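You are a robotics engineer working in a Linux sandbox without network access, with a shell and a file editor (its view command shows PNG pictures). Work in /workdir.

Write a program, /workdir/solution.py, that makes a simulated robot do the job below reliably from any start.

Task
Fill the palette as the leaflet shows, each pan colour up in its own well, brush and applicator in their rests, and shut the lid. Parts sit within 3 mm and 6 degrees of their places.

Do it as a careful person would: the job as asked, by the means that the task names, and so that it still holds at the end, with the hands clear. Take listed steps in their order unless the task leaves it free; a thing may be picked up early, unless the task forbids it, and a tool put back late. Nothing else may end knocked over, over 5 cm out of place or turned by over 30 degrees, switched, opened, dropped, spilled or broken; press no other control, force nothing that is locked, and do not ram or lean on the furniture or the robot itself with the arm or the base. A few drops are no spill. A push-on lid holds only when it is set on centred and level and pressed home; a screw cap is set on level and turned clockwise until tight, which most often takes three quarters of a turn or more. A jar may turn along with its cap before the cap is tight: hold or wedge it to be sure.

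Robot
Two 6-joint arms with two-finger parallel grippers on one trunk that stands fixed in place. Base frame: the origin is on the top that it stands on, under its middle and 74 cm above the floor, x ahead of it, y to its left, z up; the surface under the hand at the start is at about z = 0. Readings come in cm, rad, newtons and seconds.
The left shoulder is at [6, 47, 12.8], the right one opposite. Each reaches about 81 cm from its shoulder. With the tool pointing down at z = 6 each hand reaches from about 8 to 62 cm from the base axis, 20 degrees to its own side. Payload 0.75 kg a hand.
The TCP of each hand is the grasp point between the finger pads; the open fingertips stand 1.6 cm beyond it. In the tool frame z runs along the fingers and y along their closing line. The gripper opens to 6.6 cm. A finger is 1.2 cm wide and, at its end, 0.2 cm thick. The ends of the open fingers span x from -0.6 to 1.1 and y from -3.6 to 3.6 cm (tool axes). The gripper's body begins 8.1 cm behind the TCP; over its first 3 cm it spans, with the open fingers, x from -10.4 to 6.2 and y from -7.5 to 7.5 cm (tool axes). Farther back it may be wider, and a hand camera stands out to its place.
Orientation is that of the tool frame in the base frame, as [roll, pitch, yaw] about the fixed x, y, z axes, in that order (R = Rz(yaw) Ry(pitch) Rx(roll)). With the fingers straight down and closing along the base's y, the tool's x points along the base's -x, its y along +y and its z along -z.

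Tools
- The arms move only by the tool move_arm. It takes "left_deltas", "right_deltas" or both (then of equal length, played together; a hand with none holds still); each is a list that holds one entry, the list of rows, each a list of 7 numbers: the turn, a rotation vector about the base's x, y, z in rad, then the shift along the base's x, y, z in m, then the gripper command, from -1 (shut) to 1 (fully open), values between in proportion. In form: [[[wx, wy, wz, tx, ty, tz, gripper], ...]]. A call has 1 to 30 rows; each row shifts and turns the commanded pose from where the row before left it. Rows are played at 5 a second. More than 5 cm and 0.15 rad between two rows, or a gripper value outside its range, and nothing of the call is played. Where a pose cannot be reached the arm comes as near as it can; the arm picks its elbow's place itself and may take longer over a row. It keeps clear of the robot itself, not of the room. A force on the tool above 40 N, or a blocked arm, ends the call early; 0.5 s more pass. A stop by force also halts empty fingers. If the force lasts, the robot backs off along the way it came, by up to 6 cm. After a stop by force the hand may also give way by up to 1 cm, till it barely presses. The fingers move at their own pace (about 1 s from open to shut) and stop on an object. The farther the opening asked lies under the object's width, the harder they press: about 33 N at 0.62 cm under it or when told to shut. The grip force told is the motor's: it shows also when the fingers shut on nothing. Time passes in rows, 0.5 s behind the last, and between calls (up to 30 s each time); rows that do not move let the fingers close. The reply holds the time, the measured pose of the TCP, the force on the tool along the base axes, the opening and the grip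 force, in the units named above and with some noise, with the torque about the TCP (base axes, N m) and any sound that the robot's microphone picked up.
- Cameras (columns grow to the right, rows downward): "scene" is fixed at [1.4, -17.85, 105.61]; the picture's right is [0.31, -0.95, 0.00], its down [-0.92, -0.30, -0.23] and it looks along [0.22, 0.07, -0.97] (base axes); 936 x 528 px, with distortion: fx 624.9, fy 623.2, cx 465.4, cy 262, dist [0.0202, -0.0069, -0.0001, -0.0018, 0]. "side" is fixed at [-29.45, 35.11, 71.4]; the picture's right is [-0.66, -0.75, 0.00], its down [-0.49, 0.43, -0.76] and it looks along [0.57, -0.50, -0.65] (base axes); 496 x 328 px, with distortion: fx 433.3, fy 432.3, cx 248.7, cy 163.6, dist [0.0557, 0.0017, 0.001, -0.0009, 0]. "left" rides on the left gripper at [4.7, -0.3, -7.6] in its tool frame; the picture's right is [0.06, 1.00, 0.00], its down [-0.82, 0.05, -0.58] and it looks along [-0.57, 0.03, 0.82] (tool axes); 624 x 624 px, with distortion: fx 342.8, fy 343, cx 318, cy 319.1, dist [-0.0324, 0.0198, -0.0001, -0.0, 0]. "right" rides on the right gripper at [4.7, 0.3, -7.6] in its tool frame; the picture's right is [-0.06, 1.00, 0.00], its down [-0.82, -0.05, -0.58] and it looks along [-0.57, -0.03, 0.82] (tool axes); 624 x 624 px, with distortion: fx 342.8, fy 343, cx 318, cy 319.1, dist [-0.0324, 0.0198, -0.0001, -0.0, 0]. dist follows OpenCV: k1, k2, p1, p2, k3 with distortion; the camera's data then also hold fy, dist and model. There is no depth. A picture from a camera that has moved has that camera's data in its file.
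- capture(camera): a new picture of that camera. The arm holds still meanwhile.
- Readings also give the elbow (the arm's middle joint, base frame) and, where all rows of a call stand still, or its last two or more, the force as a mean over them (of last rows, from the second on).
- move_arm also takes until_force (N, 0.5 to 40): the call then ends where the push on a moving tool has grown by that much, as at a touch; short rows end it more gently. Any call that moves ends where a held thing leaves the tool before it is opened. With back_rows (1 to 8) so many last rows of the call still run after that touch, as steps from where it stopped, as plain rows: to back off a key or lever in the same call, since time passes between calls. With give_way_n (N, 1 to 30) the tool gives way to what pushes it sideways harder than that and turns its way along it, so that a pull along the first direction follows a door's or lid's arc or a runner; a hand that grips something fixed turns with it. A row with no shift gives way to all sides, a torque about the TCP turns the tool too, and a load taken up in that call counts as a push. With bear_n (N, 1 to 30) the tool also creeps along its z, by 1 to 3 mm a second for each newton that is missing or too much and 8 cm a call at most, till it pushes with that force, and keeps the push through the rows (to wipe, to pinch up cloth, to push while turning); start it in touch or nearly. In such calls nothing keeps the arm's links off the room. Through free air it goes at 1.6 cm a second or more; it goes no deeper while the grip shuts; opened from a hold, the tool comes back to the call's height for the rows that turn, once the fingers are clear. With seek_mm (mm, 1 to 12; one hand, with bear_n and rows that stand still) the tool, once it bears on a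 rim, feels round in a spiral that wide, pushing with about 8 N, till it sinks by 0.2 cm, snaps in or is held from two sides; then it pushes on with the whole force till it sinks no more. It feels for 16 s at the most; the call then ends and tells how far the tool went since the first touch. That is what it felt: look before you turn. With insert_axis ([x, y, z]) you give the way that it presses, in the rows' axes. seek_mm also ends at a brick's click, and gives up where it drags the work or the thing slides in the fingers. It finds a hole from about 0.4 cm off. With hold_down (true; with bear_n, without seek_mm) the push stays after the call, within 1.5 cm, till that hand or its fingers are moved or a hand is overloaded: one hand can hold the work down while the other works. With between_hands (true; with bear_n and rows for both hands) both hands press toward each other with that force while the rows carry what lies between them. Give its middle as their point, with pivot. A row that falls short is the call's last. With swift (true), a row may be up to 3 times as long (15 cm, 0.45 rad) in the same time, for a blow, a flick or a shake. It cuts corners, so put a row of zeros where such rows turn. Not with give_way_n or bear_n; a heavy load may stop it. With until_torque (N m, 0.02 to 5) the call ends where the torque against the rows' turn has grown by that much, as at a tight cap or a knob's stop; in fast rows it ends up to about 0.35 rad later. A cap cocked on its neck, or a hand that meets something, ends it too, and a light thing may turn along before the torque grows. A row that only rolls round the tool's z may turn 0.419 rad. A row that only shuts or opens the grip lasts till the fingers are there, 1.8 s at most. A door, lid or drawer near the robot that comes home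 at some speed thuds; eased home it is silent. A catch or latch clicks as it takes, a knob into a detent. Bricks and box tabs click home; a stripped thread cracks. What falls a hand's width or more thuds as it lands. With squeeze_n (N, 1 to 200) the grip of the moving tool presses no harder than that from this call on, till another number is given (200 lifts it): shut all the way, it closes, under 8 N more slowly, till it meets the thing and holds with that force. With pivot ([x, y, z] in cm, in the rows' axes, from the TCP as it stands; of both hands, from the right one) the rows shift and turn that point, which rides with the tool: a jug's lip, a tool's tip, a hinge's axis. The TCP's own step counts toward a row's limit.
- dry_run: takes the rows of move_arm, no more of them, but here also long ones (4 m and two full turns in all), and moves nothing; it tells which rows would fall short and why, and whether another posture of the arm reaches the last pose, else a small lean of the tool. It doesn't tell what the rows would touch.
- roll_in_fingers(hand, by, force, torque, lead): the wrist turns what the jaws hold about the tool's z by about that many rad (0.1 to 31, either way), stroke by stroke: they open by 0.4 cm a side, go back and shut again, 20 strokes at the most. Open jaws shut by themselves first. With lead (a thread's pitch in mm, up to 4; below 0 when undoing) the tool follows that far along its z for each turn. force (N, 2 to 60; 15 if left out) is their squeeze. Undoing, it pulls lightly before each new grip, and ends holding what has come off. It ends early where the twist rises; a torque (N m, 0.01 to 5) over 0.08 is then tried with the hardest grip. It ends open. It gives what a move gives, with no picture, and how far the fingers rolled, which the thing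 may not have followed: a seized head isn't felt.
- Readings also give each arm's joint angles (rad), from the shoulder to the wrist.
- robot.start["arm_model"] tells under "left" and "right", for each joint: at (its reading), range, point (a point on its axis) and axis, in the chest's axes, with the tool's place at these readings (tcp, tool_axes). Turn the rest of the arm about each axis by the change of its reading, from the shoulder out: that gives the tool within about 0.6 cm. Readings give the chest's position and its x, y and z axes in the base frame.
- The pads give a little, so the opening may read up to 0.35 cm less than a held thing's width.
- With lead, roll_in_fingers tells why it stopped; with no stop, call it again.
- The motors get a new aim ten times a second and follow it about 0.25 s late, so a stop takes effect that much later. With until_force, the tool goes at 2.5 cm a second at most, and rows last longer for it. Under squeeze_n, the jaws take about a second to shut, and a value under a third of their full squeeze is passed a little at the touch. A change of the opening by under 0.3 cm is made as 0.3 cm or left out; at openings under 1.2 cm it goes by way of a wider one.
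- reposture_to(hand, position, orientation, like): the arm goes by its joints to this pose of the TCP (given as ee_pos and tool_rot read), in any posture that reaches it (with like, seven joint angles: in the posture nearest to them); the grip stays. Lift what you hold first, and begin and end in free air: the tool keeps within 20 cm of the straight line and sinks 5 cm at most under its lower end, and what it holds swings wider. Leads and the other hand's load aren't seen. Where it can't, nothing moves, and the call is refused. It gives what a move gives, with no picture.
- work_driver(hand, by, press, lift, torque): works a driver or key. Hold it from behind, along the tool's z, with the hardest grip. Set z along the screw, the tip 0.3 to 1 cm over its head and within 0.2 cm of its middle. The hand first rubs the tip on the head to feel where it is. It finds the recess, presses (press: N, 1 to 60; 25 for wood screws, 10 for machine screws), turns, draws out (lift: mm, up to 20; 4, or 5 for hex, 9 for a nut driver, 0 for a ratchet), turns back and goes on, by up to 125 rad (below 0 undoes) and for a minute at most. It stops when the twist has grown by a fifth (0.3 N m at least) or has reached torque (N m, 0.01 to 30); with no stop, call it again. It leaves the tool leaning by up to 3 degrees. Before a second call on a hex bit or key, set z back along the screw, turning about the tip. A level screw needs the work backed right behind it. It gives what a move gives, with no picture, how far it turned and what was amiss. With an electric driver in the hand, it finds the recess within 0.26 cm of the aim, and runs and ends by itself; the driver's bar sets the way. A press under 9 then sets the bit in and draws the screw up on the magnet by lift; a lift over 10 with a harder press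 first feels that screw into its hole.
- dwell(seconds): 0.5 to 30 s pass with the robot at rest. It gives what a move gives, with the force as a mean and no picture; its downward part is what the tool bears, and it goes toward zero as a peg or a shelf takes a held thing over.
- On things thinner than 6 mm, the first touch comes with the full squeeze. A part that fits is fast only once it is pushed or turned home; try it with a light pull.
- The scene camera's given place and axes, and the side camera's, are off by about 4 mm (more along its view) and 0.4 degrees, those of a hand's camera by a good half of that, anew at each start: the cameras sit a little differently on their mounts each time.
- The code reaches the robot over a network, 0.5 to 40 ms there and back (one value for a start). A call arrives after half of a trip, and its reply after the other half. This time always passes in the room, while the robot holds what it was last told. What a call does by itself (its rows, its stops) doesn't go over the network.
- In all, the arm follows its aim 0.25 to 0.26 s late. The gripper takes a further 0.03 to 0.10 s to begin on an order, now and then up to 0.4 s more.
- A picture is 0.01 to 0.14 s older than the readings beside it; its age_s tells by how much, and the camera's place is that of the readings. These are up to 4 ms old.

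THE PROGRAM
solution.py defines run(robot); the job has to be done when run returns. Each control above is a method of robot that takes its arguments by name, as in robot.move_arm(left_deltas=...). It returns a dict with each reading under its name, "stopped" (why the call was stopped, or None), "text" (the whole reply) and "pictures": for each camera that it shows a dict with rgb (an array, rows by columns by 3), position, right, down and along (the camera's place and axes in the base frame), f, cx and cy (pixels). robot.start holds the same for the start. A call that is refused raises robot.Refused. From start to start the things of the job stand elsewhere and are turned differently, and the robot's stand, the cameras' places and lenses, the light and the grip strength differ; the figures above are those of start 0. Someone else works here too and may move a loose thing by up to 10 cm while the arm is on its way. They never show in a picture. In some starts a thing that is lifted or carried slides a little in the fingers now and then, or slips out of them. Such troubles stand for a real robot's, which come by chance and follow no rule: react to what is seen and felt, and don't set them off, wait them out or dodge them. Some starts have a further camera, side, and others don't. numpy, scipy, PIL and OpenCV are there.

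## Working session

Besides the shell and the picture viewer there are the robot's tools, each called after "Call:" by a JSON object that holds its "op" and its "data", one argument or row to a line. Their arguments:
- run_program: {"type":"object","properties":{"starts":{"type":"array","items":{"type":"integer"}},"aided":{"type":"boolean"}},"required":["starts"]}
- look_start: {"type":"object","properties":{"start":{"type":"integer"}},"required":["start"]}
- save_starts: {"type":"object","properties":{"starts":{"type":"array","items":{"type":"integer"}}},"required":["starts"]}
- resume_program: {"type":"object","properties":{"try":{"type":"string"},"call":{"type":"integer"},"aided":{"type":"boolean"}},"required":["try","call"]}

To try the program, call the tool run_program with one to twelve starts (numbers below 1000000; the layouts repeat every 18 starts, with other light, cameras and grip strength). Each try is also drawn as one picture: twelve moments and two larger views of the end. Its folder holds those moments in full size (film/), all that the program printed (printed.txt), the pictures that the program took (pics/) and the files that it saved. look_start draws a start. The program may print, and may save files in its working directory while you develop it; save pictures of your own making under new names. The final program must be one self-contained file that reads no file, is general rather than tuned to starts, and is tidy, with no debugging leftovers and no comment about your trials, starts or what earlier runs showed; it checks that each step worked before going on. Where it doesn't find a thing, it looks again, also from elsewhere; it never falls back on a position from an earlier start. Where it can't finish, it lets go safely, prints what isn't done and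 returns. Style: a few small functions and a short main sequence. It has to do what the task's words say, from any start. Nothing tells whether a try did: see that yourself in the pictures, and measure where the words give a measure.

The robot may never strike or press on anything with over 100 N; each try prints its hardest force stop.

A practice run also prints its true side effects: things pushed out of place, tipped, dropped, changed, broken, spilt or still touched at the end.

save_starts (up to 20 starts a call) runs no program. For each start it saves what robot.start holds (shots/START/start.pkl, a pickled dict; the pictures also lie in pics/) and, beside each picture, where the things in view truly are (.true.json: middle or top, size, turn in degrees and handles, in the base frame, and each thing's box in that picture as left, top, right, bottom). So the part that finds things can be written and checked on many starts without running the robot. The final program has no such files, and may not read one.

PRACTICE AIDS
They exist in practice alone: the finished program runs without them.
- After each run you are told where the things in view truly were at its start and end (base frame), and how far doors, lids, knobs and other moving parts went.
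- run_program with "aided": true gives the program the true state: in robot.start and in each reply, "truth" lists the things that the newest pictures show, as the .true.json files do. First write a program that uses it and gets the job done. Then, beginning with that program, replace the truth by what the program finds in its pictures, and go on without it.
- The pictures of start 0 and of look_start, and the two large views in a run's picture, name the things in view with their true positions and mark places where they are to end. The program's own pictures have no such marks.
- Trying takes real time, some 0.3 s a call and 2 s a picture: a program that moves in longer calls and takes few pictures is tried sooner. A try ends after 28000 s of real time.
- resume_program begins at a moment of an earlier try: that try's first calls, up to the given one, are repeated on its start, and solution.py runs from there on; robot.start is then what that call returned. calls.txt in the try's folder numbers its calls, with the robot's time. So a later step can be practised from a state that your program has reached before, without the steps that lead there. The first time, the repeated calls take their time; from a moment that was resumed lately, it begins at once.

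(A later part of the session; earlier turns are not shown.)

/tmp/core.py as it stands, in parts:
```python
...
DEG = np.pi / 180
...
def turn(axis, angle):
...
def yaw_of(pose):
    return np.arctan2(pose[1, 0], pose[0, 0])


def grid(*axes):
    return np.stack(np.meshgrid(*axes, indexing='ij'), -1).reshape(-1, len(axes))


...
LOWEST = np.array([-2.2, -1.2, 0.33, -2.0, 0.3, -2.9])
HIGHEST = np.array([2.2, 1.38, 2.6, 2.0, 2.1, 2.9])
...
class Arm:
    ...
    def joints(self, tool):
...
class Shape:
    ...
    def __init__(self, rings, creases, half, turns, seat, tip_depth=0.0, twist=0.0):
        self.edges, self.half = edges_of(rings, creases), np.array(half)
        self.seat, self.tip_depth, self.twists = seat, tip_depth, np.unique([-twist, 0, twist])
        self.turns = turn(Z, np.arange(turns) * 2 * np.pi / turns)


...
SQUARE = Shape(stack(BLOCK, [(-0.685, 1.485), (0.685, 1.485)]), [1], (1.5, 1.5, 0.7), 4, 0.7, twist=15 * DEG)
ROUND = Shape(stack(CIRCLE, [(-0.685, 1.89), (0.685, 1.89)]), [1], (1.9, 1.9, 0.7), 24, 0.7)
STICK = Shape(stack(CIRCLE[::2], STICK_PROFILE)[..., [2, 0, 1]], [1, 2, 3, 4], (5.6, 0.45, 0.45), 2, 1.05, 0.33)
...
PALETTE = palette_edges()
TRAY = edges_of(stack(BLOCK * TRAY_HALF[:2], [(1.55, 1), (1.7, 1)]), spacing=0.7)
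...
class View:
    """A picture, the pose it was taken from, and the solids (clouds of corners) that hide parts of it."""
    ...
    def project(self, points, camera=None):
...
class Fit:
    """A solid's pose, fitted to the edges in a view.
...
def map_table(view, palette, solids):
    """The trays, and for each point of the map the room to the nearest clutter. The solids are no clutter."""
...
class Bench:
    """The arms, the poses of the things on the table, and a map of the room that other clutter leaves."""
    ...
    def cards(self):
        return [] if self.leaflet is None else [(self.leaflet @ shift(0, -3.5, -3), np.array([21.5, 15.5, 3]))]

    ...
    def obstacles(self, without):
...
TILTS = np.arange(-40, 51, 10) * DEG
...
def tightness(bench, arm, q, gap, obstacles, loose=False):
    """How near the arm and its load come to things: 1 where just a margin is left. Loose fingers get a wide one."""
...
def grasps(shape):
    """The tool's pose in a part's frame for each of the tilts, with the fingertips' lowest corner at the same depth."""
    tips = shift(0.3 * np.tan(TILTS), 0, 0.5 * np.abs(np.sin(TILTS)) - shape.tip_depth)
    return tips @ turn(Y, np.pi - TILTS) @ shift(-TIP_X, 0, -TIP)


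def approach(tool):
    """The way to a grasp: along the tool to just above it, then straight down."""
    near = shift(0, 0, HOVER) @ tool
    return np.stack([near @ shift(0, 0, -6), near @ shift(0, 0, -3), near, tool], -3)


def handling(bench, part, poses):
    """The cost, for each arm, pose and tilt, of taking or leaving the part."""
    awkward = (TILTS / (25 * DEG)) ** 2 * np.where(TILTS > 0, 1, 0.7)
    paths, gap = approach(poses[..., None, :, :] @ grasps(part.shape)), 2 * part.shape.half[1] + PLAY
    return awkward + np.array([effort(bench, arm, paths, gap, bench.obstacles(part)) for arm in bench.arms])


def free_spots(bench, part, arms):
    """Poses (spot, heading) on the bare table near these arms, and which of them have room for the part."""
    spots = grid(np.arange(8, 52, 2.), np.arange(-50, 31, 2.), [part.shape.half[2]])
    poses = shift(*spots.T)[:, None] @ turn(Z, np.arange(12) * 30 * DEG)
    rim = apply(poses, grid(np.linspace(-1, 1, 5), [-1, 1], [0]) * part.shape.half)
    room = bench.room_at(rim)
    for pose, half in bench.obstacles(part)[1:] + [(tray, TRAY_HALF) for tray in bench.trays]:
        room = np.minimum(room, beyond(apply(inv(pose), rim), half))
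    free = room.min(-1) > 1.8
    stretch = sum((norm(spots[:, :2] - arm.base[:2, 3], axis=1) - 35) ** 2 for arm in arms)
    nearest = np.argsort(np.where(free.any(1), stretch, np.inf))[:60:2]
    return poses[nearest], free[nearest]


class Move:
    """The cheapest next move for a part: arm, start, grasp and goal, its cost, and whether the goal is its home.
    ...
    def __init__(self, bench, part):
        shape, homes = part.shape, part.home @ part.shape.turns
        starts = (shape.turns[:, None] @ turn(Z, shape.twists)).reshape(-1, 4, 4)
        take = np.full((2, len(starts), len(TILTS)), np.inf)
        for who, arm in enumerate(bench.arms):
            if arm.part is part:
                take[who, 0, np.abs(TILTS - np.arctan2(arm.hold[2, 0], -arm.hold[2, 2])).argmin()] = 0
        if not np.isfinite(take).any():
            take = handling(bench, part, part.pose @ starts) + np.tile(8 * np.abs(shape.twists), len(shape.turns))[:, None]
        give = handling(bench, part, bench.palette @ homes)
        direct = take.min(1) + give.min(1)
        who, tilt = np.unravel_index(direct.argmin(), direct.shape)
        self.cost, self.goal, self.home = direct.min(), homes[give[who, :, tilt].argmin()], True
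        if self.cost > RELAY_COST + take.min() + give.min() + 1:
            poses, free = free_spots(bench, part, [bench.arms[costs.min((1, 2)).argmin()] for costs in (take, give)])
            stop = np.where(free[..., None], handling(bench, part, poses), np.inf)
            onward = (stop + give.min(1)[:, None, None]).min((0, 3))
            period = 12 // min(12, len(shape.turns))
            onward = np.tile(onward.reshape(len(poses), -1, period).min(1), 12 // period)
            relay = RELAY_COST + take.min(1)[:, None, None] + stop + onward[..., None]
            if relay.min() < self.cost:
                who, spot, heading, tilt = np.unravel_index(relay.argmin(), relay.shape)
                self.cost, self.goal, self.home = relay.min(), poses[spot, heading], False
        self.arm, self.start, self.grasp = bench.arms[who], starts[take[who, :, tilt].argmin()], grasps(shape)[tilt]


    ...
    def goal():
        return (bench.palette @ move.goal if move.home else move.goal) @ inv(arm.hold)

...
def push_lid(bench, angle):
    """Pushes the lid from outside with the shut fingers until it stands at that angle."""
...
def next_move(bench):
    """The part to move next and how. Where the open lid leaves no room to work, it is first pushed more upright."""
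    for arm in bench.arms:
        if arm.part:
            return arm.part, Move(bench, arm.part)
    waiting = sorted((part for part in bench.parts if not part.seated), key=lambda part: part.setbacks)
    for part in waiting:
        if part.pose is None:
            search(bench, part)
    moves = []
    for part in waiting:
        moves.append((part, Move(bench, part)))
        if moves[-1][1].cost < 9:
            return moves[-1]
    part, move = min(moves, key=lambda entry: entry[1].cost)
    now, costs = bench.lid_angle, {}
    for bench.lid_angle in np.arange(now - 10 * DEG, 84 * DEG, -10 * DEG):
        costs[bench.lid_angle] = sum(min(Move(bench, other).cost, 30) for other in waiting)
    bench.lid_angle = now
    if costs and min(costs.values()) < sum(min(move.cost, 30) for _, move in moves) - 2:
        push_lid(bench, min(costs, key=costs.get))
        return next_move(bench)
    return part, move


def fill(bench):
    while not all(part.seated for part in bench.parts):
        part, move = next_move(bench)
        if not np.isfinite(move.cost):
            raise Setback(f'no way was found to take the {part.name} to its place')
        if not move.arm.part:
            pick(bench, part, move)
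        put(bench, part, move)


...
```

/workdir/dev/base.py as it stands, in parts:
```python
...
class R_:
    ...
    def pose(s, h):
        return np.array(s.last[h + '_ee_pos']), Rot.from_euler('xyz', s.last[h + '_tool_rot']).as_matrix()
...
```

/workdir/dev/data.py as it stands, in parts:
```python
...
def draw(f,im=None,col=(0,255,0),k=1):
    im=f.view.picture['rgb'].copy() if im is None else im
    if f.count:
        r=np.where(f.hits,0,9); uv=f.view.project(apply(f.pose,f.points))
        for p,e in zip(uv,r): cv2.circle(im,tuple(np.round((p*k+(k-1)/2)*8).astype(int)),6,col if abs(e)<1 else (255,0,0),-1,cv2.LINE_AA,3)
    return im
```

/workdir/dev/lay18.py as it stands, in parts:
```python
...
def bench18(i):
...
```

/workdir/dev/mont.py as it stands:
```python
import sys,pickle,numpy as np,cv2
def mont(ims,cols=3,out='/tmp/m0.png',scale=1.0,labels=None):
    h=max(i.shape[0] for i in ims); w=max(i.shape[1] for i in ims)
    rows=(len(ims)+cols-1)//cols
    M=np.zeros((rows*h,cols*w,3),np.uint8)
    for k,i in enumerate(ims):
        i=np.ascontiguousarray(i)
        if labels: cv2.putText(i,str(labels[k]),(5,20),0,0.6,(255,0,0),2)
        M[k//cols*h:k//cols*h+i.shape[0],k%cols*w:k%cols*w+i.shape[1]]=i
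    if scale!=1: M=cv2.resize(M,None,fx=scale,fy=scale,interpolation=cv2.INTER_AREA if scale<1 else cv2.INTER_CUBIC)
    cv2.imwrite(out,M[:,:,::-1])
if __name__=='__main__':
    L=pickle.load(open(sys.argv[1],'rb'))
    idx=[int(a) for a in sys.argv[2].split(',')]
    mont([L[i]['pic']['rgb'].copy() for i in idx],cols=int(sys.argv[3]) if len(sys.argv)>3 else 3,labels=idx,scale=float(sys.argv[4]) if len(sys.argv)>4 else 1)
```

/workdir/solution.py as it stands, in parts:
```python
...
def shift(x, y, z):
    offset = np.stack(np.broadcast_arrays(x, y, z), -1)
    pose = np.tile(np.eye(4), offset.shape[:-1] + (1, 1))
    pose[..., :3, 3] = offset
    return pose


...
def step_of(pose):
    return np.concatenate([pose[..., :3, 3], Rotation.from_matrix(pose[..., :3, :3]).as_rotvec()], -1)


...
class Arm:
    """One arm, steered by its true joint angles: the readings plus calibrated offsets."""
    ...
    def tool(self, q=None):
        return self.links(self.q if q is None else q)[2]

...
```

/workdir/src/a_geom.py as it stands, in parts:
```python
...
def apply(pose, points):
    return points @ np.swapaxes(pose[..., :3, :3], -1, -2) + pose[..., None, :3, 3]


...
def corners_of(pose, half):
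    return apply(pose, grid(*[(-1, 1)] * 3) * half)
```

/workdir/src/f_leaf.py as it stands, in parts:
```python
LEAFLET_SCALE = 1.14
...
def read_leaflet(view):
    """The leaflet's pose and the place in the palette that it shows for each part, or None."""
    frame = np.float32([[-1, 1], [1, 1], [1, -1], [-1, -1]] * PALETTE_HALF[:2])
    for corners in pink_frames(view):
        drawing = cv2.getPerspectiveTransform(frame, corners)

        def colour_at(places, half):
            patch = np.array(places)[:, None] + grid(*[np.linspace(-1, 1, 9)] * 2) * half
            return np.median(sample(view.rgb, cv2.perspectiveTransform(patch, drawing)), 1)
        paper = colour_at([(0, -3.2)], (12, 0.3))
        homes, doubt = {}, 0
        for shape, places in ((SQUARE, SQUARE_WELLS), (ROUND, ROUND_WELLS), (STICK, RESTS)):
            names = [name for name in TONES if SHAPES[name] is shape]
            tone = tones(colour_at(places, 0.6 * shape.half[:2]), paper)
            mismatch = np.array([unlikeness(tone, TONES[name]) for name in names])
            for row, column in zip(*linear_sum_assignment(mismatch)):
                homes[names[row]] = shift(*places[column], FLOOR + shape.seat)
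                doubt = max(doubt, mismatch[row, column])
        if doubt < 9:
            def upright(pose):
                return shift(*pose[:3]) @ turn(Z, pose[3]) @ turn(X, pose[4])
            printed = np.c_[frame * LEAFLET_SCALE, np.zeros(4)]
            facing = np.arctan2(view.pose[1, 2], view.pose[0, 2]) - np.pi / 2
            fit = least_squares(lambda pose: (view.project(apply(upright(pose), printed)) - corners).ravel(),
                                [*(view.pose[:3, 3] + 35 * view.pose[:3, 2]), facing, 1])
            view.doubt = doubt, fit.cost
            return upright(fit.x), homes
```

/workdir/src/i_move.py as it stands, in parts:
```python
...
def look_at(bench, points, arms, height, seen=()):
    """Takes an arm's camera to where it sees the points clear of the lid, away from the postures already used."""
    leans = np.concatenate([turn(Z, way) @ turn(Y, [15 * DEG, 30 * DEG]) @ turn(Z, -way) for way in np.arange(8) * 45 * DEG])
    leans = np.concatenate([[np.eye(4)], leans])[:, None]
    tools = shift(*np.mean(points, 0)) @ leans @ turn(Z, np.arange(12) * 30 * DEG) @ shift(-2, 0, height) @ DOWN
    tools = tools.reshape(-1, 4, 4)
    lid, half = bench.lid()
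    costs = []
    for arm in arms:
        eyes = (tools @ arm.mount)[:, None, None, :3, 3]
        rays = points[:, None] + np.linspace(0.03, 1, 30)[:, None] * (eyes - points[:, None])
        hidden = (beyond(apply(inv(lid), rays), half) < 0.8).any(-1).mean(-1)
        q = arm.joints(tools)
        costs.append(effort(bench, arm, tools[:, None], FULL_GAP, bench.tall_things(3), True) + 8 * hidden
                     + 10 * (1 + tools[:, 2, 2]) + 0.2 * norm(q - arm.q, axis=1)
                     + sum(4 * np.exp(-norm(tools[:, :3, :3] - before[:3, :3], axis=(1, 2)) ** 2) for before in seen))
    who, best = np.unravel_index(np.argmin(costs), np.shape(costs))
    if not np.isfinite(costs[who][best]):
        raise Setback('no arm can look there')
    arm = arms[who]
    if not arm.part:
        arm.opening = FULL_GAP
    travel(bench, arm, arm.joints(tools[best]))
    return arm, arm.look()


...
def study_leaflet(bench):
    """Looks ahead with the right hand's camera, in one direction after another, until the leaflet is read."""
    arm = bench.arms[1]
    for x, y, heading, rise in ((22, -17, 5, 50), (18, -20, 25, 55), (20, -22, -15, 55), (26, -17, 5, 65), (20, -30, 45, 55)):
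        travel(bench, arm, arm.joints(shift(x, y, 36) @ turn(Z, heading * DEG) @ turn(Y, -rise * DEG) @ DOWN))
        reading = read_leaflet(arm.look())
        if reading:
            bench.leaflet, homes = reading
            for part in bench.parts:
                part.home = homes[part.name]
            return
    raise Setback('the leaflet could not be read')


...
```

```bash
cd /workdir; python - <<'E'
s=open('src/h_plan.py').read()
a=s.index("        shape, homes = part.shape"); b=s.index("        give = handling")
s=s[:a]+'''        shape, homes, take = part.shape, part.home @ part.shape.turns, taking(bench, part)
'''+s[b:]
s=s.replace("starts[take[who, :, tilt].argmin()]","shape.starts[take[who, :, tilt].argmin()]")
s=s.replace('''def free_spots''','''def taking(bench, part):
    """The cost, for each arm, start and tilt, of getting hold of a part; only its present hold, if it is in a hand."""
    for who, arm in enumerate(bench.arms):
        if arm.part is part:
            costs = np.full((2, 1, len(TILTS)), np.inf)
            costs[who, 0, np.abs(TILTS - np.arctan2(arm.hold[2, 0], -arm.hold[2, 2])).argmin()] = 0
            return costs
    return handling(bench, part, part.pose @ part.shape.starts) + 8 * np.abs(part.shape.twists)[:, None]


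def free_spots''')
open('src/h_plan.py','w').write(s)
s=open('src/b_shapes.py').read()
s=s.replace('''        self.seat, self.tip_depth, self.twists = seat, tip_depth, np.unique([-twist, 0, twist])
        self.turns = turn(Z, np.arange(turns) * 2 * np.pi / turns)
''','''        self.seat, self.tip_depth = seat, tip_depth
        self.turns = turn(Z, np.arange(turns) * 2 * np.pi / turns)
        yaws, self.twists = grid(np.arange(turns) * 2 * np.pi / turns, np.unique([-twist, 0, twist])).T
        self.starts = turn(Z, yaws + self.twists)
''')
open('src/b_shapes.py','w').write(s)
s=open('src/k_main.py').read()
a=s.index("    moves = []"); b=s.index("def fill")
s=s[:a]+'''    for part in waiting:
        if taking(bench, part).min() < 5:
            return part, Move(bench, part)
    now, costs = bench.lid_angle, {}
    for bench.lid_angle in [now, *np.arange(now - 12 * DEG, 84 * DEG, -10 * DEG)]:
        costs[bench.lid_angle] = 2 * (bench.lid_angle < now) + sum(
            min(taking(bench, part).min() + handling(bench, part, bench.palette @ part.home @ part.shape.turns).min(), 30)
            for part in waiting)
    bench.lid_angle, best = now, min(costs, key=costs.get)
    if best < now:
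        push_lid(bench, best)
    part = min(waiting, key=lambda part: taking(bench, part).min())
    return part, Move(bench, part)


'''+s[b:]
open('src/k_main.py','w').write(s)
E
cat > /tmp/v.py <<'E'
from lay18 import *
import core
b=bench18(5); b.leaflet[1,3]=-10.5; p=b.parts[2]; arm=b.arms[1]
for q_ in b.parts:
    if q_ is not p: q_.pose=None
for lid in (119,97):
  b.lid_angle=lid*DEG
  obs=b.obstacles(p); names=['floor','foot','pole','lb','rb','leaf','lid','pal']+['tray']*8+['cradle']*4+['part']*13
  res=[]
  for k,T in enumerate(p.pose@p.shape.starts):
    for t,g in zip(core.TILTS,grasps(p.shape)):
        q=arm.joints(approach(T@g)); sl=np.minimum(q-LOWEST,HIGHEST-q).min(0)
        if sl.min()<0: continue
        ti=np.array([tightness(b,arm,q,3.9,[o]) for o in obs])
        res.append((ti.max(),f"  yaw{np.degrees(yaw_of(T)):.0f} tilt{np.degrees(t):.0f} j{sl.argmin()} {sl.min():.2f} {names[np.argmax(ti.max(1))]} {ti[np.argmax(ti.max(1))]} sum {tightness(b,arm,q,3.9,obs)} none {tightness(b,arm,q,3.9,[])}"))
  for r in sorted(res)[:5]: print(lid,r[1])
E
dev/pd /tmp/v.py
```

```text
119   yaw171 tilt0 j5 0.28 lid [0.15 0.49 0.94 8.09] sum [0.2  0.58 1.23 9.06] none [0.02 0.07 0.38 6.19]
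119   yaw-9 tilt10 j4 0.50 lid [6.31 6.49 3.49 9.78] sum [ 6.37  6.63  4.32 13.56] none [0.02 0.06 0.22 0.31]
119   yaw-24 tilt0 j4 0.71 lid [ 0.36  1.92  3.77 26.35] sum [ 0.49  2.1   4.17 27.3 ] none [ 0.02  0.11  1.5  24.75]
119   yaw156 tilt0 j5 0.55 lid [  0.3   12.32 170.9   33.87] sum [  0.34  12.4  171.12  34.65] none [ 0.02  0.11  3.38 24.75]
119   yaw156 tilt10 j5 0.43 leaf [   0.12    0.48 5402.68 9901.39] sum [   0.19    0.72 5403.17 9902.47] none [   0.02    0.29 5402.25 9900.25]
97   yaw81 tilt30 j4 0.54 lid [ 0.19  0.67 13.11 16.79] sum [ 0.2   0.71 13.32 17.31] none [ 0.05  0.22  7.35 13.51]
97   yaw-99 tilt-30 j4 0.53 lid [ 0.24  0.98 14.47 20.96] sum [ 0.25  1.02 14.65 21.45] none [ 0.07  0.34  4.04 13.51]
97   yaw66 tilt40 j4 0.38 lid [   0.19    0.48   63.36 2014.65] sum [   0.2     0.5    63.53 2015.45] none [   0.09    0.14    0.91 2004.26]
97   yaw96 tilt40 j1 0.75 tray [   0.14    2.25 5402.31 5402.62] sum [   0.16    2.37 5402.75 5403.33] none [   0.14    2.24 5402.25 5402.25]
97   yaw96 tilt30 j4 0.70 leaf [   0.08    7.39 5402.6  5402.91] sum [   0.14    7.54 5403.07 5403.56] none [   0.05    7.29 5402.25 5402.25]
```

```bash
cd /workdir; python - <<'E'
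s=open('src/i_move.py').read()
s=s.replace('''    lid, half = bench.lid()
    trays, bench.room = map_table(view, palette, [corners_of(palette, PALETTE_HALF + 1.5), corners_of(lid, half + 1.5)])
''','''    chart(bench)


def chart(bench):
    solids = [(bench.palette, PALETTE_HALF), bench.lid(), *bench.cards()]
    trays, bench.room = map_table(bench.scene, bench.palette, [corners_of(pose, half + 1.5) for pose, half in solids])
''')
s=s.replace('''                part.home = homes[part.name]
            return
''','''                part.home = homes[part.name]
            return chart(bench)
''')
open('src/i_move.py','w').write(s)
E
cat > src/z_debug.py <<'E'


# ================================================================ development only
import pickle, time, traceback
np.set_printoptions(precision=2, suppress=True, linewidth=200)
LOG, NOTE, STATE = [], open('note.txt', 'w'), dict(calls=0, truth=None)


def say(*a):
    print(f"{STATE['calls']:3d} {STATE.get('t', 0):5.0f}s", *a, file=NOTE, flush=True)


class Spy:
    def __init__(self, robot):
        self._r = robot

    def __getattr__(self, name):
        f = getattr(self._r, name)
        if name not in ('move_arm', 'capture', 'reposture_to', 'dwell'):
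            return f

        def call(*a, **k):
            r = f(*a, **k)
            STATE['calls'] += 1
            STATE['t'] = r.get('time_s', STATE.get('t', 0))
            if name == 'capture':
                STATE['truth'] = r.get('truth')
                STATE['pic'] = STATE['calls']
            if r.get('stopped') or r.get('heard'):
                say('   !!', name, r.get('stopped'), r.get('heard'))
            return r
        return call


def true_near(name, pose):
    best = None
    for t in STATE['truth'] or []:
        if name in t['name'] and 'lid' not in t['name']:
            d = norm(np.array(t['centre']) - pose[:3, 3])
            if best is None or d < best[0]:
                best = d, t
    return best and best[1]


def rel_truth(part, pose, bench):
    kind = {SQUARE: 'square', ROUND: 'round'}.get(part.shape, part.name)
    t, p = true_near(kind, pose), true_near('palette', bench.palette)
    if not t or not p or part.home is None:
        return ''
    P = shift(*p['centre'][:2], 0) @ turn(Z, p['yaw'] * DEG)
    true = (inv(P @ part.home) @ shift(*t['centre']))[:3, 3]
    mine = (inv(bench.palette @ part.home) @ pose)[:3, 3]
    return f"mine {mine} true {true} tilt {t['tilt']} yaw {(t['yaw'] - p['yaw'] + 45) % 90 - 45:.0f}"


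def wrap(name, after):
    f = globals()[name]

    def g(*a, **k):
        try:
            r = f(*a, **k)
        except Setback as e:
            say('  ', name, 'SETBACK', e)
            raise
        after(r, *a, **k)
        return r
    globals()[name] = g


_Fit = Fit.__init__
def _fit(self, view, edges, guesses, slack, reach, dark=False, blockers=()):
    _Fit(self, view, edges, guesses, slack, reach, dark, blockers)
    kind = {id(PALETTE): 'palette', id(TRAY): 'tray', id(SQUARE.edges): 'square', id(ROUND.edges): 'round', id(STICK.edges): 'stick'}.get(id(edges), 'finger')
    LOG.append(dict(kind=kind, pic=STATE['pic'], lens={k: v for k, v in view.picture.items() if k != 'rgb'}, cam=view.pose, white=view.white,
                    guesses=guesses, slack=slack, reach=reach, dark=dark, blockers=view.blockers + list(blockers), truth=STATE['truth'],
                    pose=getattr(self, 'pose', None), support=self.support, count=self.count, part=STATE.get('part'), palette=STATE['bench'].palette))
    STATE['fit'] = self
Fit.__init__ = _fit

_follow = Arm.follow
def _fol(self, path, pace=1.0, **k):
    q0, way0, lag0 = self.q, self.way.copy(), self.lag.copy()
    _follow(self, path, pace, **k)
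    LOG.append(dict(kind='move', side=self.side, q0=q0, path=np.array(path), q=self.q, command=self.command, way=self.way.copy(), way0=way0, lag0=lag0,
                    offset=self.offset, pace=pace, call=STATE['calls'], force=self.reply[self.side + '_wrist_force']))
    if pace < 1:
        say('      reach err', (self.tool() - self.tool(path[-1]))[:3, 3])
Arm.follow = _fol

_Move = Move.__init__
def _mv(self, bench, part):
    t = time.time(); _Move(self, bench, part); STATE['part'] = part.name
    say('MOVE', part.name, self.arm.side, f'tilt {np.degrees(np.arcsin(self.grasp[0, 2])):.0f} cost {self.cost:.1f}', 'home' if self.home else self.goal[:2, 3], f'{time.time() - t:.1f}s')
Move.__init__ = _mv

_Bench = Bench.__init__
def _b(self, robot):
    _Bench(self, robot); STATE['bench'] = self
Bench.__init__ = _b

def _sup():
    return f"sup {STATE['fit'].support:.2f}/{STATE['fit'].count}"

def _err(part):
    t = true_near({SQUARE: 'square', ROUND: 'round'}.get(part.shape, part.name), part.pose)
    return part.pose[:3, 3] - t['centre'] if t else ''

wrap('survey', lambda r, b: say('survey palette', b.palette[:2, 3], round(yaw_of(b.palette) / DEG), 'lid', round(b.lid_angle / DEG)))
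wrap('calibrate', lambda r, b: say('calibrated', [np.degrees(a.offset) for a in b.arms], b.palette[:2, 3], round(yaw_of(b.palette) / DEG, 1), 'res', np.abs(b.last_fit.fun[:-12]).reshape(-1, 6).max(0), true_near('palette', b.palette)))
wrap('find_mount', lambda r, a, v: say('   mount', round(r[0], 2), (r[1] - a.told_mount)[:3, 3]))
wrap('read_leaflet', lambda r, v: say('leaflet', r and (r[0][:3, 3], np.degrees(np.arccos(r[0][2, 2])).round(), getattr(v, 'doubt', ''))))
wrap('find_parts', lambda r, b, v: say('found', [p.name for p in b.parts if p.pose is not None and not p.seated]))
wrap('sight_part', lambda r, a, p, reach: say('   sight', _sup(), _err(p)))
wrap('sight_load', lambda r, a, v: say('   load', _sup(), a.hold[:3, 3], f'pitch {np.degrees(np.arctan2(a.hold[2, 0], -a.hold[2, 2])):.1f} gap {a.gap}'))
def _pal(r, b, v, rough, blockers=()):
    held = [a for a in b.arms if a.part]
    old = b.palette; b.palette = r
    say('   palette', _sup(), step_of(inv(old) @ r) * [1, 1, 1, 57, 57, 57], *[rel_truth(a.part, a.tool() @ a.hold, b) for a in held])
    b.palette = old
wrap('fit_palette', _pal)
wrap('inspect', lambda r, b, v, parts: say('   inspect', _sup(), [p.seated for p in parts], rel_truth(parts[-1], STATE['fit'].pose, b) if STATE['fit'].count else ''))
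wrap('push_lid', lambda r, b, a: say('lid pushed', round(a / DEG), r))
for _n in ('pick', 'put', 'search', 'travel'):
    wrap(_n, lambda *a: None)

_run = run
def run(robot):
    t = time.time()
    try:
        _run(Spy(robot))
    except Exception:
        say(traceback.format_exc()); print(traceback.format_exc()[-400:])
    finally:
        say('end', f'real {time.time() - t:.0f}s')
        pickle.dump(LOG, open('log.pkl', 'wb'))
E
cat > dev/build <<'E'
#!/bin/bash
cd /workdir; cat src/[a-y]_*.py > solution.py; [ "$1" = final ] || cat src/z_debug.py >> solution.py
python -m pyflakes solution.py 2>/dev/null | head; python -c "import ast;ast.parse(open('solution.py').read())"; wc -l solution.py
E
chmod +x dev/build; dev/build
```

```text
1365 solution.py
```

Call:
{"op": "run_program", "data": {
  "starts": [1],
  "aided": true
}}

```text
start 1: the program ran to its end; ended at 61 s after 22 calls; force stops 0; side effects: none; picture: runs/009_start1/film.png
truly, at the start (base frame, cm): cream colour palette middle [26.4, -16.6, 1.2], turned -175.0 degrees; square colour pan middle [32.7, -41.6, 1.1], turned -45.0 degrees; square colour pan middle [30.9, 8.4, 1.1], turned -90.0 degrees; square colour pan middle [40.0, -38.3, 1.1], turned -90.0 degrees; square colour pan middle [30.7, 20.8, 1.1], turned -90.0 degrees; square colour pan middle [39.9, 8.5, 1.1], turned -90.0 degrees; square colour pan middle [40.0, -44.5, 1.1], turned -90.0 degrees; square colour pan middle [27.8, -36.9, 1.1], turned -89.0 degrees; square colour pan middle [39.7, 20.9, 1.1], turned -90.0 degrees; square colour pan middle [30.8, 14.6, 1.1], turned -90.0 degrees; square colour pan middle [40.0, -50.7, 1.1], turned -90.0 degrees; round blusher pan middle [31.0, -50.7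, 1.1], turned -90.0 degrees; round blusher pan middle [39.8, 14.7, 1.1], turned -90.0 degrees; lip brush middle [24.1, -44.5, 1.4], turned -90.0 degrees; sponge applicator middle [23.9, 14.6, 1.4], turned -90.0 degrees; palette lid middle [27.4, -28.8, 7.7], turned to 118.7 degrees (shut 0.0, open 120.0)
truly, at the end (base frame, cm): cream colour palette middle [26.4, -16.6, 1.2], turned -175.0 degrees; square colour pan middle [32.7, -41.6, 1.1], turned -45.0 degrees; square colour pan middle [30.9, 8.4, 1.1], turned -90.0 degrees; square colour pan middle [40.0, -38.3, 1.1], turned -90.0 degrees; square colour pan middle [30.7, 20.8, 1.1], turned -90.0 degrees; square colour pan middle [39.9, 8.5, 1.1], turned -90.0 degrees; square colour pan middle [40.0, -44.5, 1.1], turned -90.0 degrees; square colour pan middle [27.8, -36.9, 1.1], turned -89.0 degrees; square colour pan middle [39.7, 20.9, 1.1], turned -90.0 degrees; square colour pan middle [30.8, 14.6, 1.1], turned -90.0 degrees; square colour pan middle [40.0, -50.7, 1.1], turned -90.0 degrees; round blusher pan middle [31.0, -50.7, 1.1], turned -90.0 degrees; round blusher pan middle [39.8, 14.7, 1.1], turned -90.0 degrees; lip brush middle [24.1, -44.5, 1.4], turned -90.0 degrees; sponge applicator middle [23.9, 14.6, 1.4], turned -90.0 degrees; palette lid middle [27.4, -28.8, 7.7], turned to 118.7 degrees (shut 0.0, open 120.0)
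truly, parts that move: palette lid turns from 0 (shut) to 120 (open) degrees: 118.7 at the start, 118.7 to 118.7 on the way, 118.7 at the end
solution.py", line 1291, in g
    r = f(*a, **k)
  File "solution.py", line 996, in find_parts
    part.pose = find_part(bench, view, part, allowed)
                ~~~~~~~~~^^^^^^^^^^^^^^^^^^^^^^^^^^^^
  File "solution.py", line 1007, in find_part
    bench.cradles += [fit.pose] * cradled
                     ~~~~~~~~~~~^~~~~~~~~
TypeError: can't multiply sequence by non-int of type 'numpy.bool'
```

```bash
cd /workdir; cat runs/009_start1/note.txt | cut -c1-330 | head -40; python - <<'E'
s=open('src/i_move.py').read()
s=s.replace("            bench.cradles += [fit.pose] * cradled\n","            bench.cradles += [fit.pose] if cradled else []\n")
open('src/i_move.py','w').write(s)
E
dev/build
```

```text
  5     8s survey palette [ 25.4 -17.4] -175 lid 119
  7    18s    palette sup 0.97/1160 [-1.39 -0.45 -0.23  0.22  1.54 -0.66]
  7    18s    mount 0.95 [ 0.07 -0.01 -0.17]
  9    22s    palette sup 0.97/971 [-1.33 -0.36 -0.13  0.3   1.69 -0.62]
  9    22s    mount 0.99 [ 0.06 -0.01 -0.17]
 11    29s    palette sup 0.99/1142 [-1.22 -0.35 -0.19  0.75  1.26 -0.92]
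 11    29s    mount 0.98 [ 0.06 -0.02 -0.17]
 14    38s    palette sup 0.96/1161 [-1.19 -1.93  0.26 -2.7   0.78 -2.3 ]
 14    38s    mount 0.96 [-0.21  0.17 -0.08]
 16    43s    palette sup 0.97/967 [-0.36 -1.79  0.05 -1.1   0.36 -2.5 ]
 16    43s    mount 0.98 [-0.21  0.17 -0.08]
 18    50s    palette sup 0.95/1122 [-1.32 -2.51  0.23 -3.23  0.63 -2.42]
 18    50s    mount 0.99 [-0.21  0.17 -0.09]
 18    50s calibrated [array([-0.18,  0.02, -0.27, -0.78,  0.88, -1.07]), array([ 0.27,  0.18,  0.02, -1.23,  1.87, -1.75])] [ 25.72 -16.74] -175.3 res [1.12 0.92 0.69 2.91 0.74 0.33] {'name': 'cream colour palette', 'centre': [26.4, -16.6, 1.2], 'size': [30.4, 14.8, 2.3], 'yaw': -175.0, 'tilt': 0, 'foot_top_z': [0.0, 2.3]}
 20    56s leaflet (array([ 58.82, -14.18,  16.14]), np.float64(51.0), (np.float64(0.6596627039209418), np.float64(45.928043019798636)))
 22    61s Traceback (most recent call last):
  File "solution.py", line 1360, in run
    _run(Spy(robot))
    ~~~~^^^^^^^^^^^^
  File "solution.py", line 1225, in run
    steps[0](bench)
    ~~~~~~~~^^^^^^^
  File "solution.py", line 1195, in fill
    part, move = next_move(bench)
                 ~~~~~~~~~^^^^^^^
  File "solution.py", line 1177, in next_move
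    search(bench, part)
    ~~~~~~^^^^^^^^^^^^^
  File "solution.py", line 1291, in g
    r = f(*a, **k)
  File "solution.py", line 1023, in search
    find_parts(bench, view)
    ~~~~~~~~~~^^^^^^^^^^^^^
  File "solution.py", line 1291, in g
    r = f(*a, **k)
  File "solution.py", line 996, in find_parts
    part.pose = find_part(bench, view, part, allowed)
                ~~~~~~~~~^^^^^^^^^^^^^^^^^^^^^^^^^^^^
  File "solution.py", line 1007, in find_part
    bench.cradles += [fit.pose] * cradled
1365 solution.py
```

```bash
cd /workdir; ls runs/009_start1/pics | tr '\n' ' '; cat > dev/pics.py <<'E'
import sys,glob,cv2
from mont import mont
d=glob.glob(f'../runs/{sys.argv[1]}*')[0]; ims=[]; labs=[]
for k in sys.argv[2].split(','):
    f=[f for f in glob.glob(f'{d}/pics/{int(k):03d}_*.png')][0]; im=cv2.imread(f)[:,:,::-1].copy()
    if im.shape[1]>624 and ',' in sys.argv[2]: im=cv2.resize(im,(624,352),interpolation=cv2.INTER_AREA)
    ims.append(im); labs.append(k)
mont(ims,cols=int(sys.argv[3]) if len(sys.argv)>3 else min(3,len(ims)),labels=labs,scale=float(sys.argv[4]) if len(sys.argv)>4 else .7)
E
dev/pd pics.py 009_start1 7,9,11,14,20,22
```

```text
000_left.json 000_left.png 000_right.json 000_right.png 000_scene.json 000_scene.png 000_side.json 000_side.png 006_scene.json 006_scene.png 009_left.json 009_left.png 011_left.json 011_left.png 014_left.json 014_left.png 018_right.json 018_right.png 021_right.json 021_right.png 024_right.json 024_right.png 027_right.json 027_right.png 030_right.json 030_right.png Traceback (most recent call last):
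  File "/workdir/dev/pics.py", line 5, in <module>
    f=[f for f in glob.glob(f'{d}/pics/{int(k):03d}_*.png')][0]; im=cv2.imread(f)[:,:,::-1].copy()
      ~~~~~~~~~~~~~~~~~~~~~~~~~~~~~~~~~~~~~~~~~~~~~~~~~~~~~~^^^
IndexError: list index out of range
```

View /tmp/m0.png

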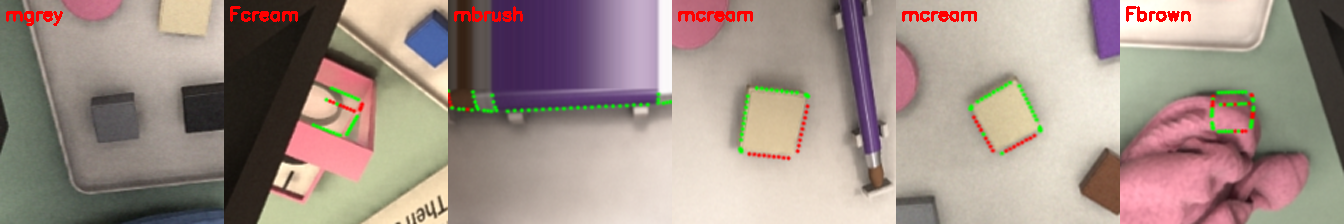

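```bash
cd /workdir; cat > dev/pics.py <<'E'
import sys,glob,cv2
from mont import mont
def pic(d,k): return cv2.imread(sorted(f for f in glob.glob(f'{d}/pics/*.png') if '/000_' not in f and 0 or '/000_' not in f)[k] if 0 else sorted((f for f in glob.glob(f'{d}/pics/*.png') if '/000_' not in f),key=lambda f:int(f.split('/')[-1].split('_')[0]))[k])[:,:,::-1].copy()
if __name__=='__main__':
  d=glob.glob(f'../runs/{sys.argv[1]}')[0]; ims=[]; labs=[]
  for k in sys.argv[2].split(','):
    im=pic(d,int(k))
    if im.shape[1]>624 and ',' in sys.argv[2]: im=cv2.resize(im,(624,352),interpolation=cv2.INTER_AREA)
    ims.append(im); labs.append(k)
  mont(ims,cols=int(sys.argv[3]) if len(sys.argv)>3 else min(3,len(ims)),labels=labs,scale=float(sys.argv[4]) if len(sys.argv)>4 else .7)
E
sed -i "s/STATE\['pic'\] = STATE\['calls'\]/STATE['pic'] += 1/; s/dict(calls=0, truth=None)/dict(calls=0, truth=None, pic=-1)/; s/{STATE\['calls'\]:3d} {STATE/p{STATE['pic']} {STATE/" src/z_debug.py
dev/pd pics.py 009_start1 1,2,3,4,7,8; head -12 runs/009_start1/calls.txt | cut -c1-150
```

```text
1 1.2 s reposture_to
2 4.7 s move_arm
3 5.5 s reposture_to
4 8.1 s move_arm
5 8.1 s capture
6 17.7 s move_arm
7 17.7 s capture
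8 22.3 s move_arm
9 22.3 s capture
10 29.3 s move_arm
11 29.3 s capture
12 34.7 s move_arm
```

View /tmp/m0.png

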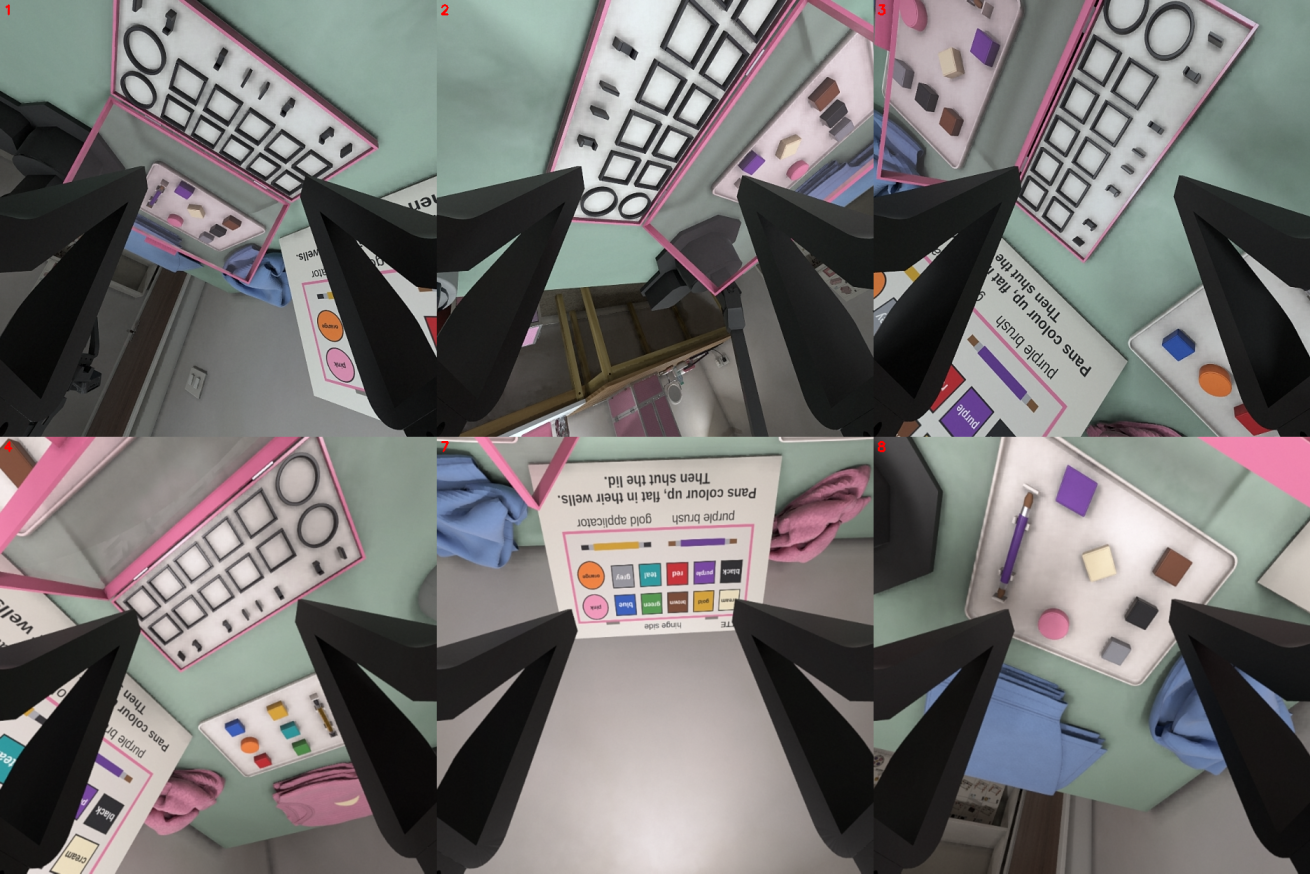

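```bash
cd /workdir; python - <<'E'
s=open('src/i_move.py').read()
s=s.replace("((22, -17, 5, 50), (18, -20, 25, 55), (20, -22, -15, 55), (26, -17, 5, 65), (20, -30, 45, 55))","((22, -17, 5, 59), (19, -20, 22, 59), (20, -22, -12, 59), (26, -17, 5, 70), (20, -30, 40, 50))")
open('src/i_move.py','w').write(s)
s=open('src/f_leaf.py').read()
a=s.index("        if doubt < 9:")
s=s[:a]+'''        printed = np.c_[frame * LEAFLET_SCALE, np.zeros(4)]
        facing = np.arctan2(view.pose[1, 2], view.pose[0, 2]) - np.pi / 2
        fit = least_squares(lambda pose: (view.project(apply(leaning(pose), printed)) - corners).ravel(),
                            [*(view.pose[:3, 3] + 35 * view.pose[:3, 2]), facing, 1])
        view.doubt = doubt, fit.cost
        if doubt < 9 and np.abs(fit.fun).max() < 3:
            return leaning(fit.x), homes


def leaning(pose):
    return shift(*pose[:3]) @ turn(Z, pose[3]) @ turn(X, pose[4])


'''
open('src/f_leaf.py','w').write(s)
E
dev/build
```

```text
1367 solution.py
```

Call:
{"op": "run_program", "data": {
  "starts": [1],
  "aided": true
}}

```text
start 1: the program ran to its end; ended at 342 s after 165 calls; force stops 4, the hardest at 45 N; side effects: pal case is still touched; pal cream is still touched; picture: runs/010_start1/film.png
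truly, at the start (base frame, cm): cream colour palette middle [26.4, -16.6, 1.2], turned -175.0 degrees; square colour pan middle [32.7, -41.6, 1.1], turned -45.0 degrees; square colour pan middle [30.9, 8.4, 1.1], turned -90.0 degrees; square colour pan middle [40.0, -38.3, 1.1], turned -90.0 degrees; square colour pan middle [30.7, 20.8, 1.1], turned -90.0 degrees; square colour pan middle [39.9, 8.5, 1.1], turned -90.0 degrees; square colour pan middle [40.0, -44.5, 1.1], turned -90.0 degrees; square colour pan middle [27.8, -36.9, 1.1], turned -89.0 degrees; square colour pan middle [39.7, 20.9, 1.1], turned -90.0 degrees; square colour pan middle [30.8, 14.6, 1.1], turned -90.0 degrees; square colour pan middle [40.0, -50.7, 1.1], turned -90.0 degrees; round blusher pan middle [31.0, -50.7, 1.1], turned -90.0 degrees; round blusher pan middle [39.8, 14.7, 1.1], turned -90.0 degrees; lip brush middle [24.1, -44.5, 1.4], turned -90.0 degrees; sponge applicator middle [23.9, 14.6, 1.4], turned -90.0 degrees; palette lid middle [27.4, -28.8, 7.7], turned to 118.7 degrees (shut 0.0, open 120.0)
truly, at the end (base frame, cm): cream colour palette middle [26.3, -16.7, 1.2], turned -176.0 degrees; square colour pan middle [33.7, -19.6, 2.3], turned 95.0 degrees; square colour pan middle [33.7, -20.0, 3.7], turned 96.0 degrees; square colour pan middle [40.0, -38.3, 1.1], turned -90.0 degrees; square colour pan middle [30.7, 20.8, 1.1], turned -90.0 degrees; square colour pan middle [39.9, 8.5, 1.1], turned -90.0 degrees; square colour pan middle [40.0, -44.5, 1.1], turned -90.0 degrees; square colour pan middle [27.8, -36.9, 1.1], turned -89.0 degrees; square colour pan middle [39.7, 20.9, 1.1], turned -90.0 degrees; square colour pan middle [30.8, 14.6, 1.1], turned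 -90.0 degrees; square colour pan middle [40.0, -50.7, 1.1], turned -90.0 degrees; round blusher pan middle [31.0, -50.7, 1.1], turned -90.0 degrees; round blusher pan middle [39.8, 14.7, 1.1], turned -90.0 degrees; lip brush middle [24.1, -44.5, 1.4], turned -90.0 degrees; sponge applicator middle [23.9, 14.6, 1.4], turned -90.0 degrees; palette lid middle [27.3, -29.1, 7.6], turned to 120.0 degrees (shut 0.0, open 120.0)
truly, parts that move: palette lid turns from 0 (shut) to 120 (open) degrees: 118.7 at the start, 118.7 to 120 on the way, 120 at the end
the gold was no longer where it had been
the gold did not go down into its place
the right arm stopped: stopped in row 5 (right hand): the force on the tool passed its limit at 40 N (the readings are from after the stop); the commanded pose is now the measured one
the gold did not go down into its place
the gold did not go down into its place
the right arm stopped: stopped in row 5 (right hand): the force on the tool passed its limit at 45 N (the readings are from after the stop); the commanded pose is now the measured one
the right arm stopped: stopped in row 8 (right hand): the force on the tool passed its limit at 43 N (the readings are from after the stop); the commanded pose is now the measured one
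the right arm stopped: stopped in row 8 (right hand): the force on the tool passed its limit at 42 N (the readings are from after the stop); the commanded pose is now the measured one
Not done: ['gold', 'brown', 'green', 'blue', 'black', 'purple', 'red', 'teal', 'grey', 'pink', 'orange', 'brush', 'applicator']
```

```bash
cd /workdir; sed -n '15,75p' runs/010_start1/note.txt | cut -c1-200
```

```text
p7    56s leaflet (array([ 59.43, -13.71,  15.84]), np.float64(59.0), (np.float64(0.2001190997579707), np.float64(11.129293802199603)))
p8    62s found ['cream', 'brown', 'black', 'purple', 'grey', 'pink', 'brush']
p9    69s found ['cream', 'gold', 'brown', 'blue', 'black', 'purple', 'red', 'teal', 'grey', 'pink', 'orange', 'brush', 'applicator']
p10    72s found ['cream', 'gold', 'brown', 'green', 'blue', 'black', 'purple', 'red', 'teal', 'grey', 'pink', 'orange', 'brush', 'applicator']
p10    72s MOVE cream right tilt -10 cost 2.3 home 0.0s
p11    78s    sight sup 1.00/44 [-0.65 -0.12 -0.05]
p11    80s       reach err [-0.15 -0.07 -0.21]
p12    80s    sight sup 0.89/39 [-0.62 -0.14 -0.09]
p12    81s       reach err [0.01 0.06 0.11]
p12    82s       reach err [-0.11  0.   -0.03]
p12    86s       reach err [-0.28 -0.38 -0.07]
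p13    92s    load sup 1.00/22 [ 0.26 -0.01  1.57] pitch -19.5 gap 2.91
p13    92s    palette sup 1.00/218 [ 4.59  0.06  0.07 -0.65 -0.39 -0.05] mine [-4.72 -1.18  7.54] true [-0.15 -1.03  7.4 ] tilt 2 yaw 0
p13    95s       reach err [-0.03  0.07  0.14]
p14    95s    load sup 1.00/22 [ 0.25 -0.01  1.55] pitch -25.0 gap 2.91
p14    95s    palette sup 0.73/149 [-0.03  0.04 -0.07  0.39  0.47  0.08] mine [ 0.03 -0.13  1.6 ] true [4.66 0.06 1.5 ] tilt 11 yaw 0
p14    97s       reach err [-0.05  0.07  0.07]
p15    97s    load sup 1.00/22 [ 0.27 -0.01  1.6 ] pitch -17.3 gap 2.91
p15    97s    palette sup 0.60/106 [ 0.02  0.   -0.    0.23 -0.03  0.08] mine [ 0.05 -0.03  0.81] true [4.66 0.06 0.8 ] tilt 17 yaw 0
p15   100s       reach err [ 0.06 -0.05  0.41]
p15   103s       reach err [-0.28 -0.08 -0.4 ]
p16   103s    palette sup 0.88/355 [-0.01 -0.03  0.05 -0.2   0.1  -0.03]
p16   103s    inspect sup 1.00/36 [True] mine [-0.02 -0.   -0.  ] true [4.57 0.16 0.1 ] tilt 0 yaw 0
p16   103s MOVE gold right tilt -20 cost 3.5 home 0.1s
p17   109s    sight sup 1.00/36 [-0.68 -0.15 -0.05]
p17   111s       reach err [0.34 0.15 0.59]
p18   111s    sight_part SETBACK the gold was no longer where it had been
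p18   111s    pick SETBACK the gold was no longer where it had been
p19   116s survey palette [ 25.4 -17.4] -175 lid 119
p20   125s found ['gold', 'brown', 'green', 'blue', 'black', 'purple', 'red', 'teal', 'grey', 'pink', 'orange', 'brush', 'applicator']
p20   125s MOVE gold right tilt -20 cost 4.5 home 0.1s
p21   134s    sight sup 1.00/36 [-0.62 -0.16 -0.05]
p21   136s       reach err [-0.06 -0.14 -0.14]
p22   136s    sight sup 0.92/33 [-0.62 -0.14 -0.13]
p22   137s       reach err [-0.01 -0.08 -0.07]
p22   139s       reach err [-0.08 -0.08 -0.17]
p22   142s       reach err [-0.01  0.07 -0.32]
p23   149s    load sup 0.96/27 [ 0.54 -0.01  1.31] pitch -31.2 gap 2.91
p23   149s    palette sup 0.97/296 [-0.34 -0.53  0.04 -0.31  0.01 -0.19] mine [ 0.09 -1.89  7.39] true [ 0.12 -1.55  7.4 ] tilt 1 yaw 0
p23   152s       reach err [0.05 0.48 0.15]
p24   152s    load sup 1.00/24 [ 0.59 -0.01  1.49] pitch -18.0 gap 2.91
p24   152s    palette sup 0.85/148 [-0.   -0.01 -0.08  0.52  0.17  0.08] mine [-0.06 -0.29  1.54] true [-0.07 -0.23  1.7 ] tilt 11 yaw 0
p24   156s       reach err [0.23 0.2  0.52]
p25   156s    load sup 0.96/23 [ 0.53 -0.01  1.37] pitch -31.0 gap 2.91
p25   156s    palette sup 0.89/183 [-0.05  0.03  0.02 -0.03  0.14 -0.04] mine [-0.18 -0.31  1.36] true [-0.16 -0.13  1.5 ] tilt 0 yaw 0
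p25   159s       reach err [0.18 0.09 0.77]
p26   159s    load sup 1.00/24 [ 0.54 -0.01  1.28] pitch -34.8 gap 2.91
p26   159s    palette sup 0.86/142 [ 0.01 -0.03 -0.04  0.21  0.06  0.07] mine [-0.22 -0.08  1.68] true [-0.23  0.18  1.7 ] tilt 12 yaw 0
p26   161s       reach err [ 0.21 -0.05  0.54]
p27   161s    load sup 1.00/31 [ 0.61 -0.02  1.4 ] pitch -32.1 gap 2.94
p27   161s    palette sup 0.78/138 [ 0.02  0.   -0.04  0.01  0.09  0.02] mine [-0.25  0.18  1.28] true [-0.22  0.28  1.5 ] tilt 1 yaw 0
p27   163s       reach err [ 0.29 -0.15  0.5 ]
p27   165s       reach err [ 0.28 -0.11  1.3 ]
p27   167s       reach err [-0.56  0.13 -1.37]
p27   167s    put SETBACK the gold did not go down into its place
p28   172s survey palette [ 25.72 -16.84] -175 lid 119
p28   172s MOVE gold right tilt -30 cost 2.9 home 0.0s
p29   183s    load sup 1.00/29 [ 0.61 -0.01  1.47] pitch -32.3 gap 2.91
p29   183s    palette sup 0.95/300 [ 0.01 -0.01  0.03 -0.06 -0.07 -0.1 ] mine [ 0.05 -3.77  5.94] true [ 0.14 -3.66  6.1 ] tilt 2 yaw 1
p29   186s       reach err [-0.26  0.29 -0.24]
p30   186s    load sup 1.00/29 [ 0.61 -0.01  1.46] pitch -32.1 gap 2.91
```

```bash
cd /workdir; cat > dev/fits.py <<'E'
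from data import *
from pics import pic
from mont import mont
EDGES=dict(palette=PALETTE,tray=TRAY,square=SQUARE.edges,round=ROUND.edges,stick=STICK.edges)
def load(name):
    d=glob.glob(f'../runs/{name}')[0]; return d,pickle.load(open(d+'/log.pkl','rb'))
def view_of(d,r): return View(dict(r['lens'],rgb=pic(d,r['pic'])),r['cam'],r['blockers'],r['white'])
def refit(d,r,**k):
    a=dict(guesses=r['guesses'],slack=r['slack'],reach=r['reach'],dark=r['dark'])|k
    return Fit(view_of(d,r),EDGES[r['kind']],**a)
if __name__=='__main__':
    d,L=load(sys.argv[1]); ims=[]; labs=[]
    for k in map(int,sys.argv[2].split(',')):
        im=pic(d,k); lab=str(k)
        for r in L:
            if r.get('pic')==k and r['kind'] in EDGES:
                f=refit(d,r); draw(f,im); lab+=f' {f.support:.2f}'
        ims.append(im[:420,60:564] if len(sys.argv)<5 else im); labs.append(lab)
    mont(ims,cols=int(sys.argv[3]),labels=labs,scale=.9 if len(sys.argv)<5 else float(sys.argv[4]))
E
dev/pd fits.py 010_start1 13,14,16,18,23,24 3
```

```text
(no output)
```

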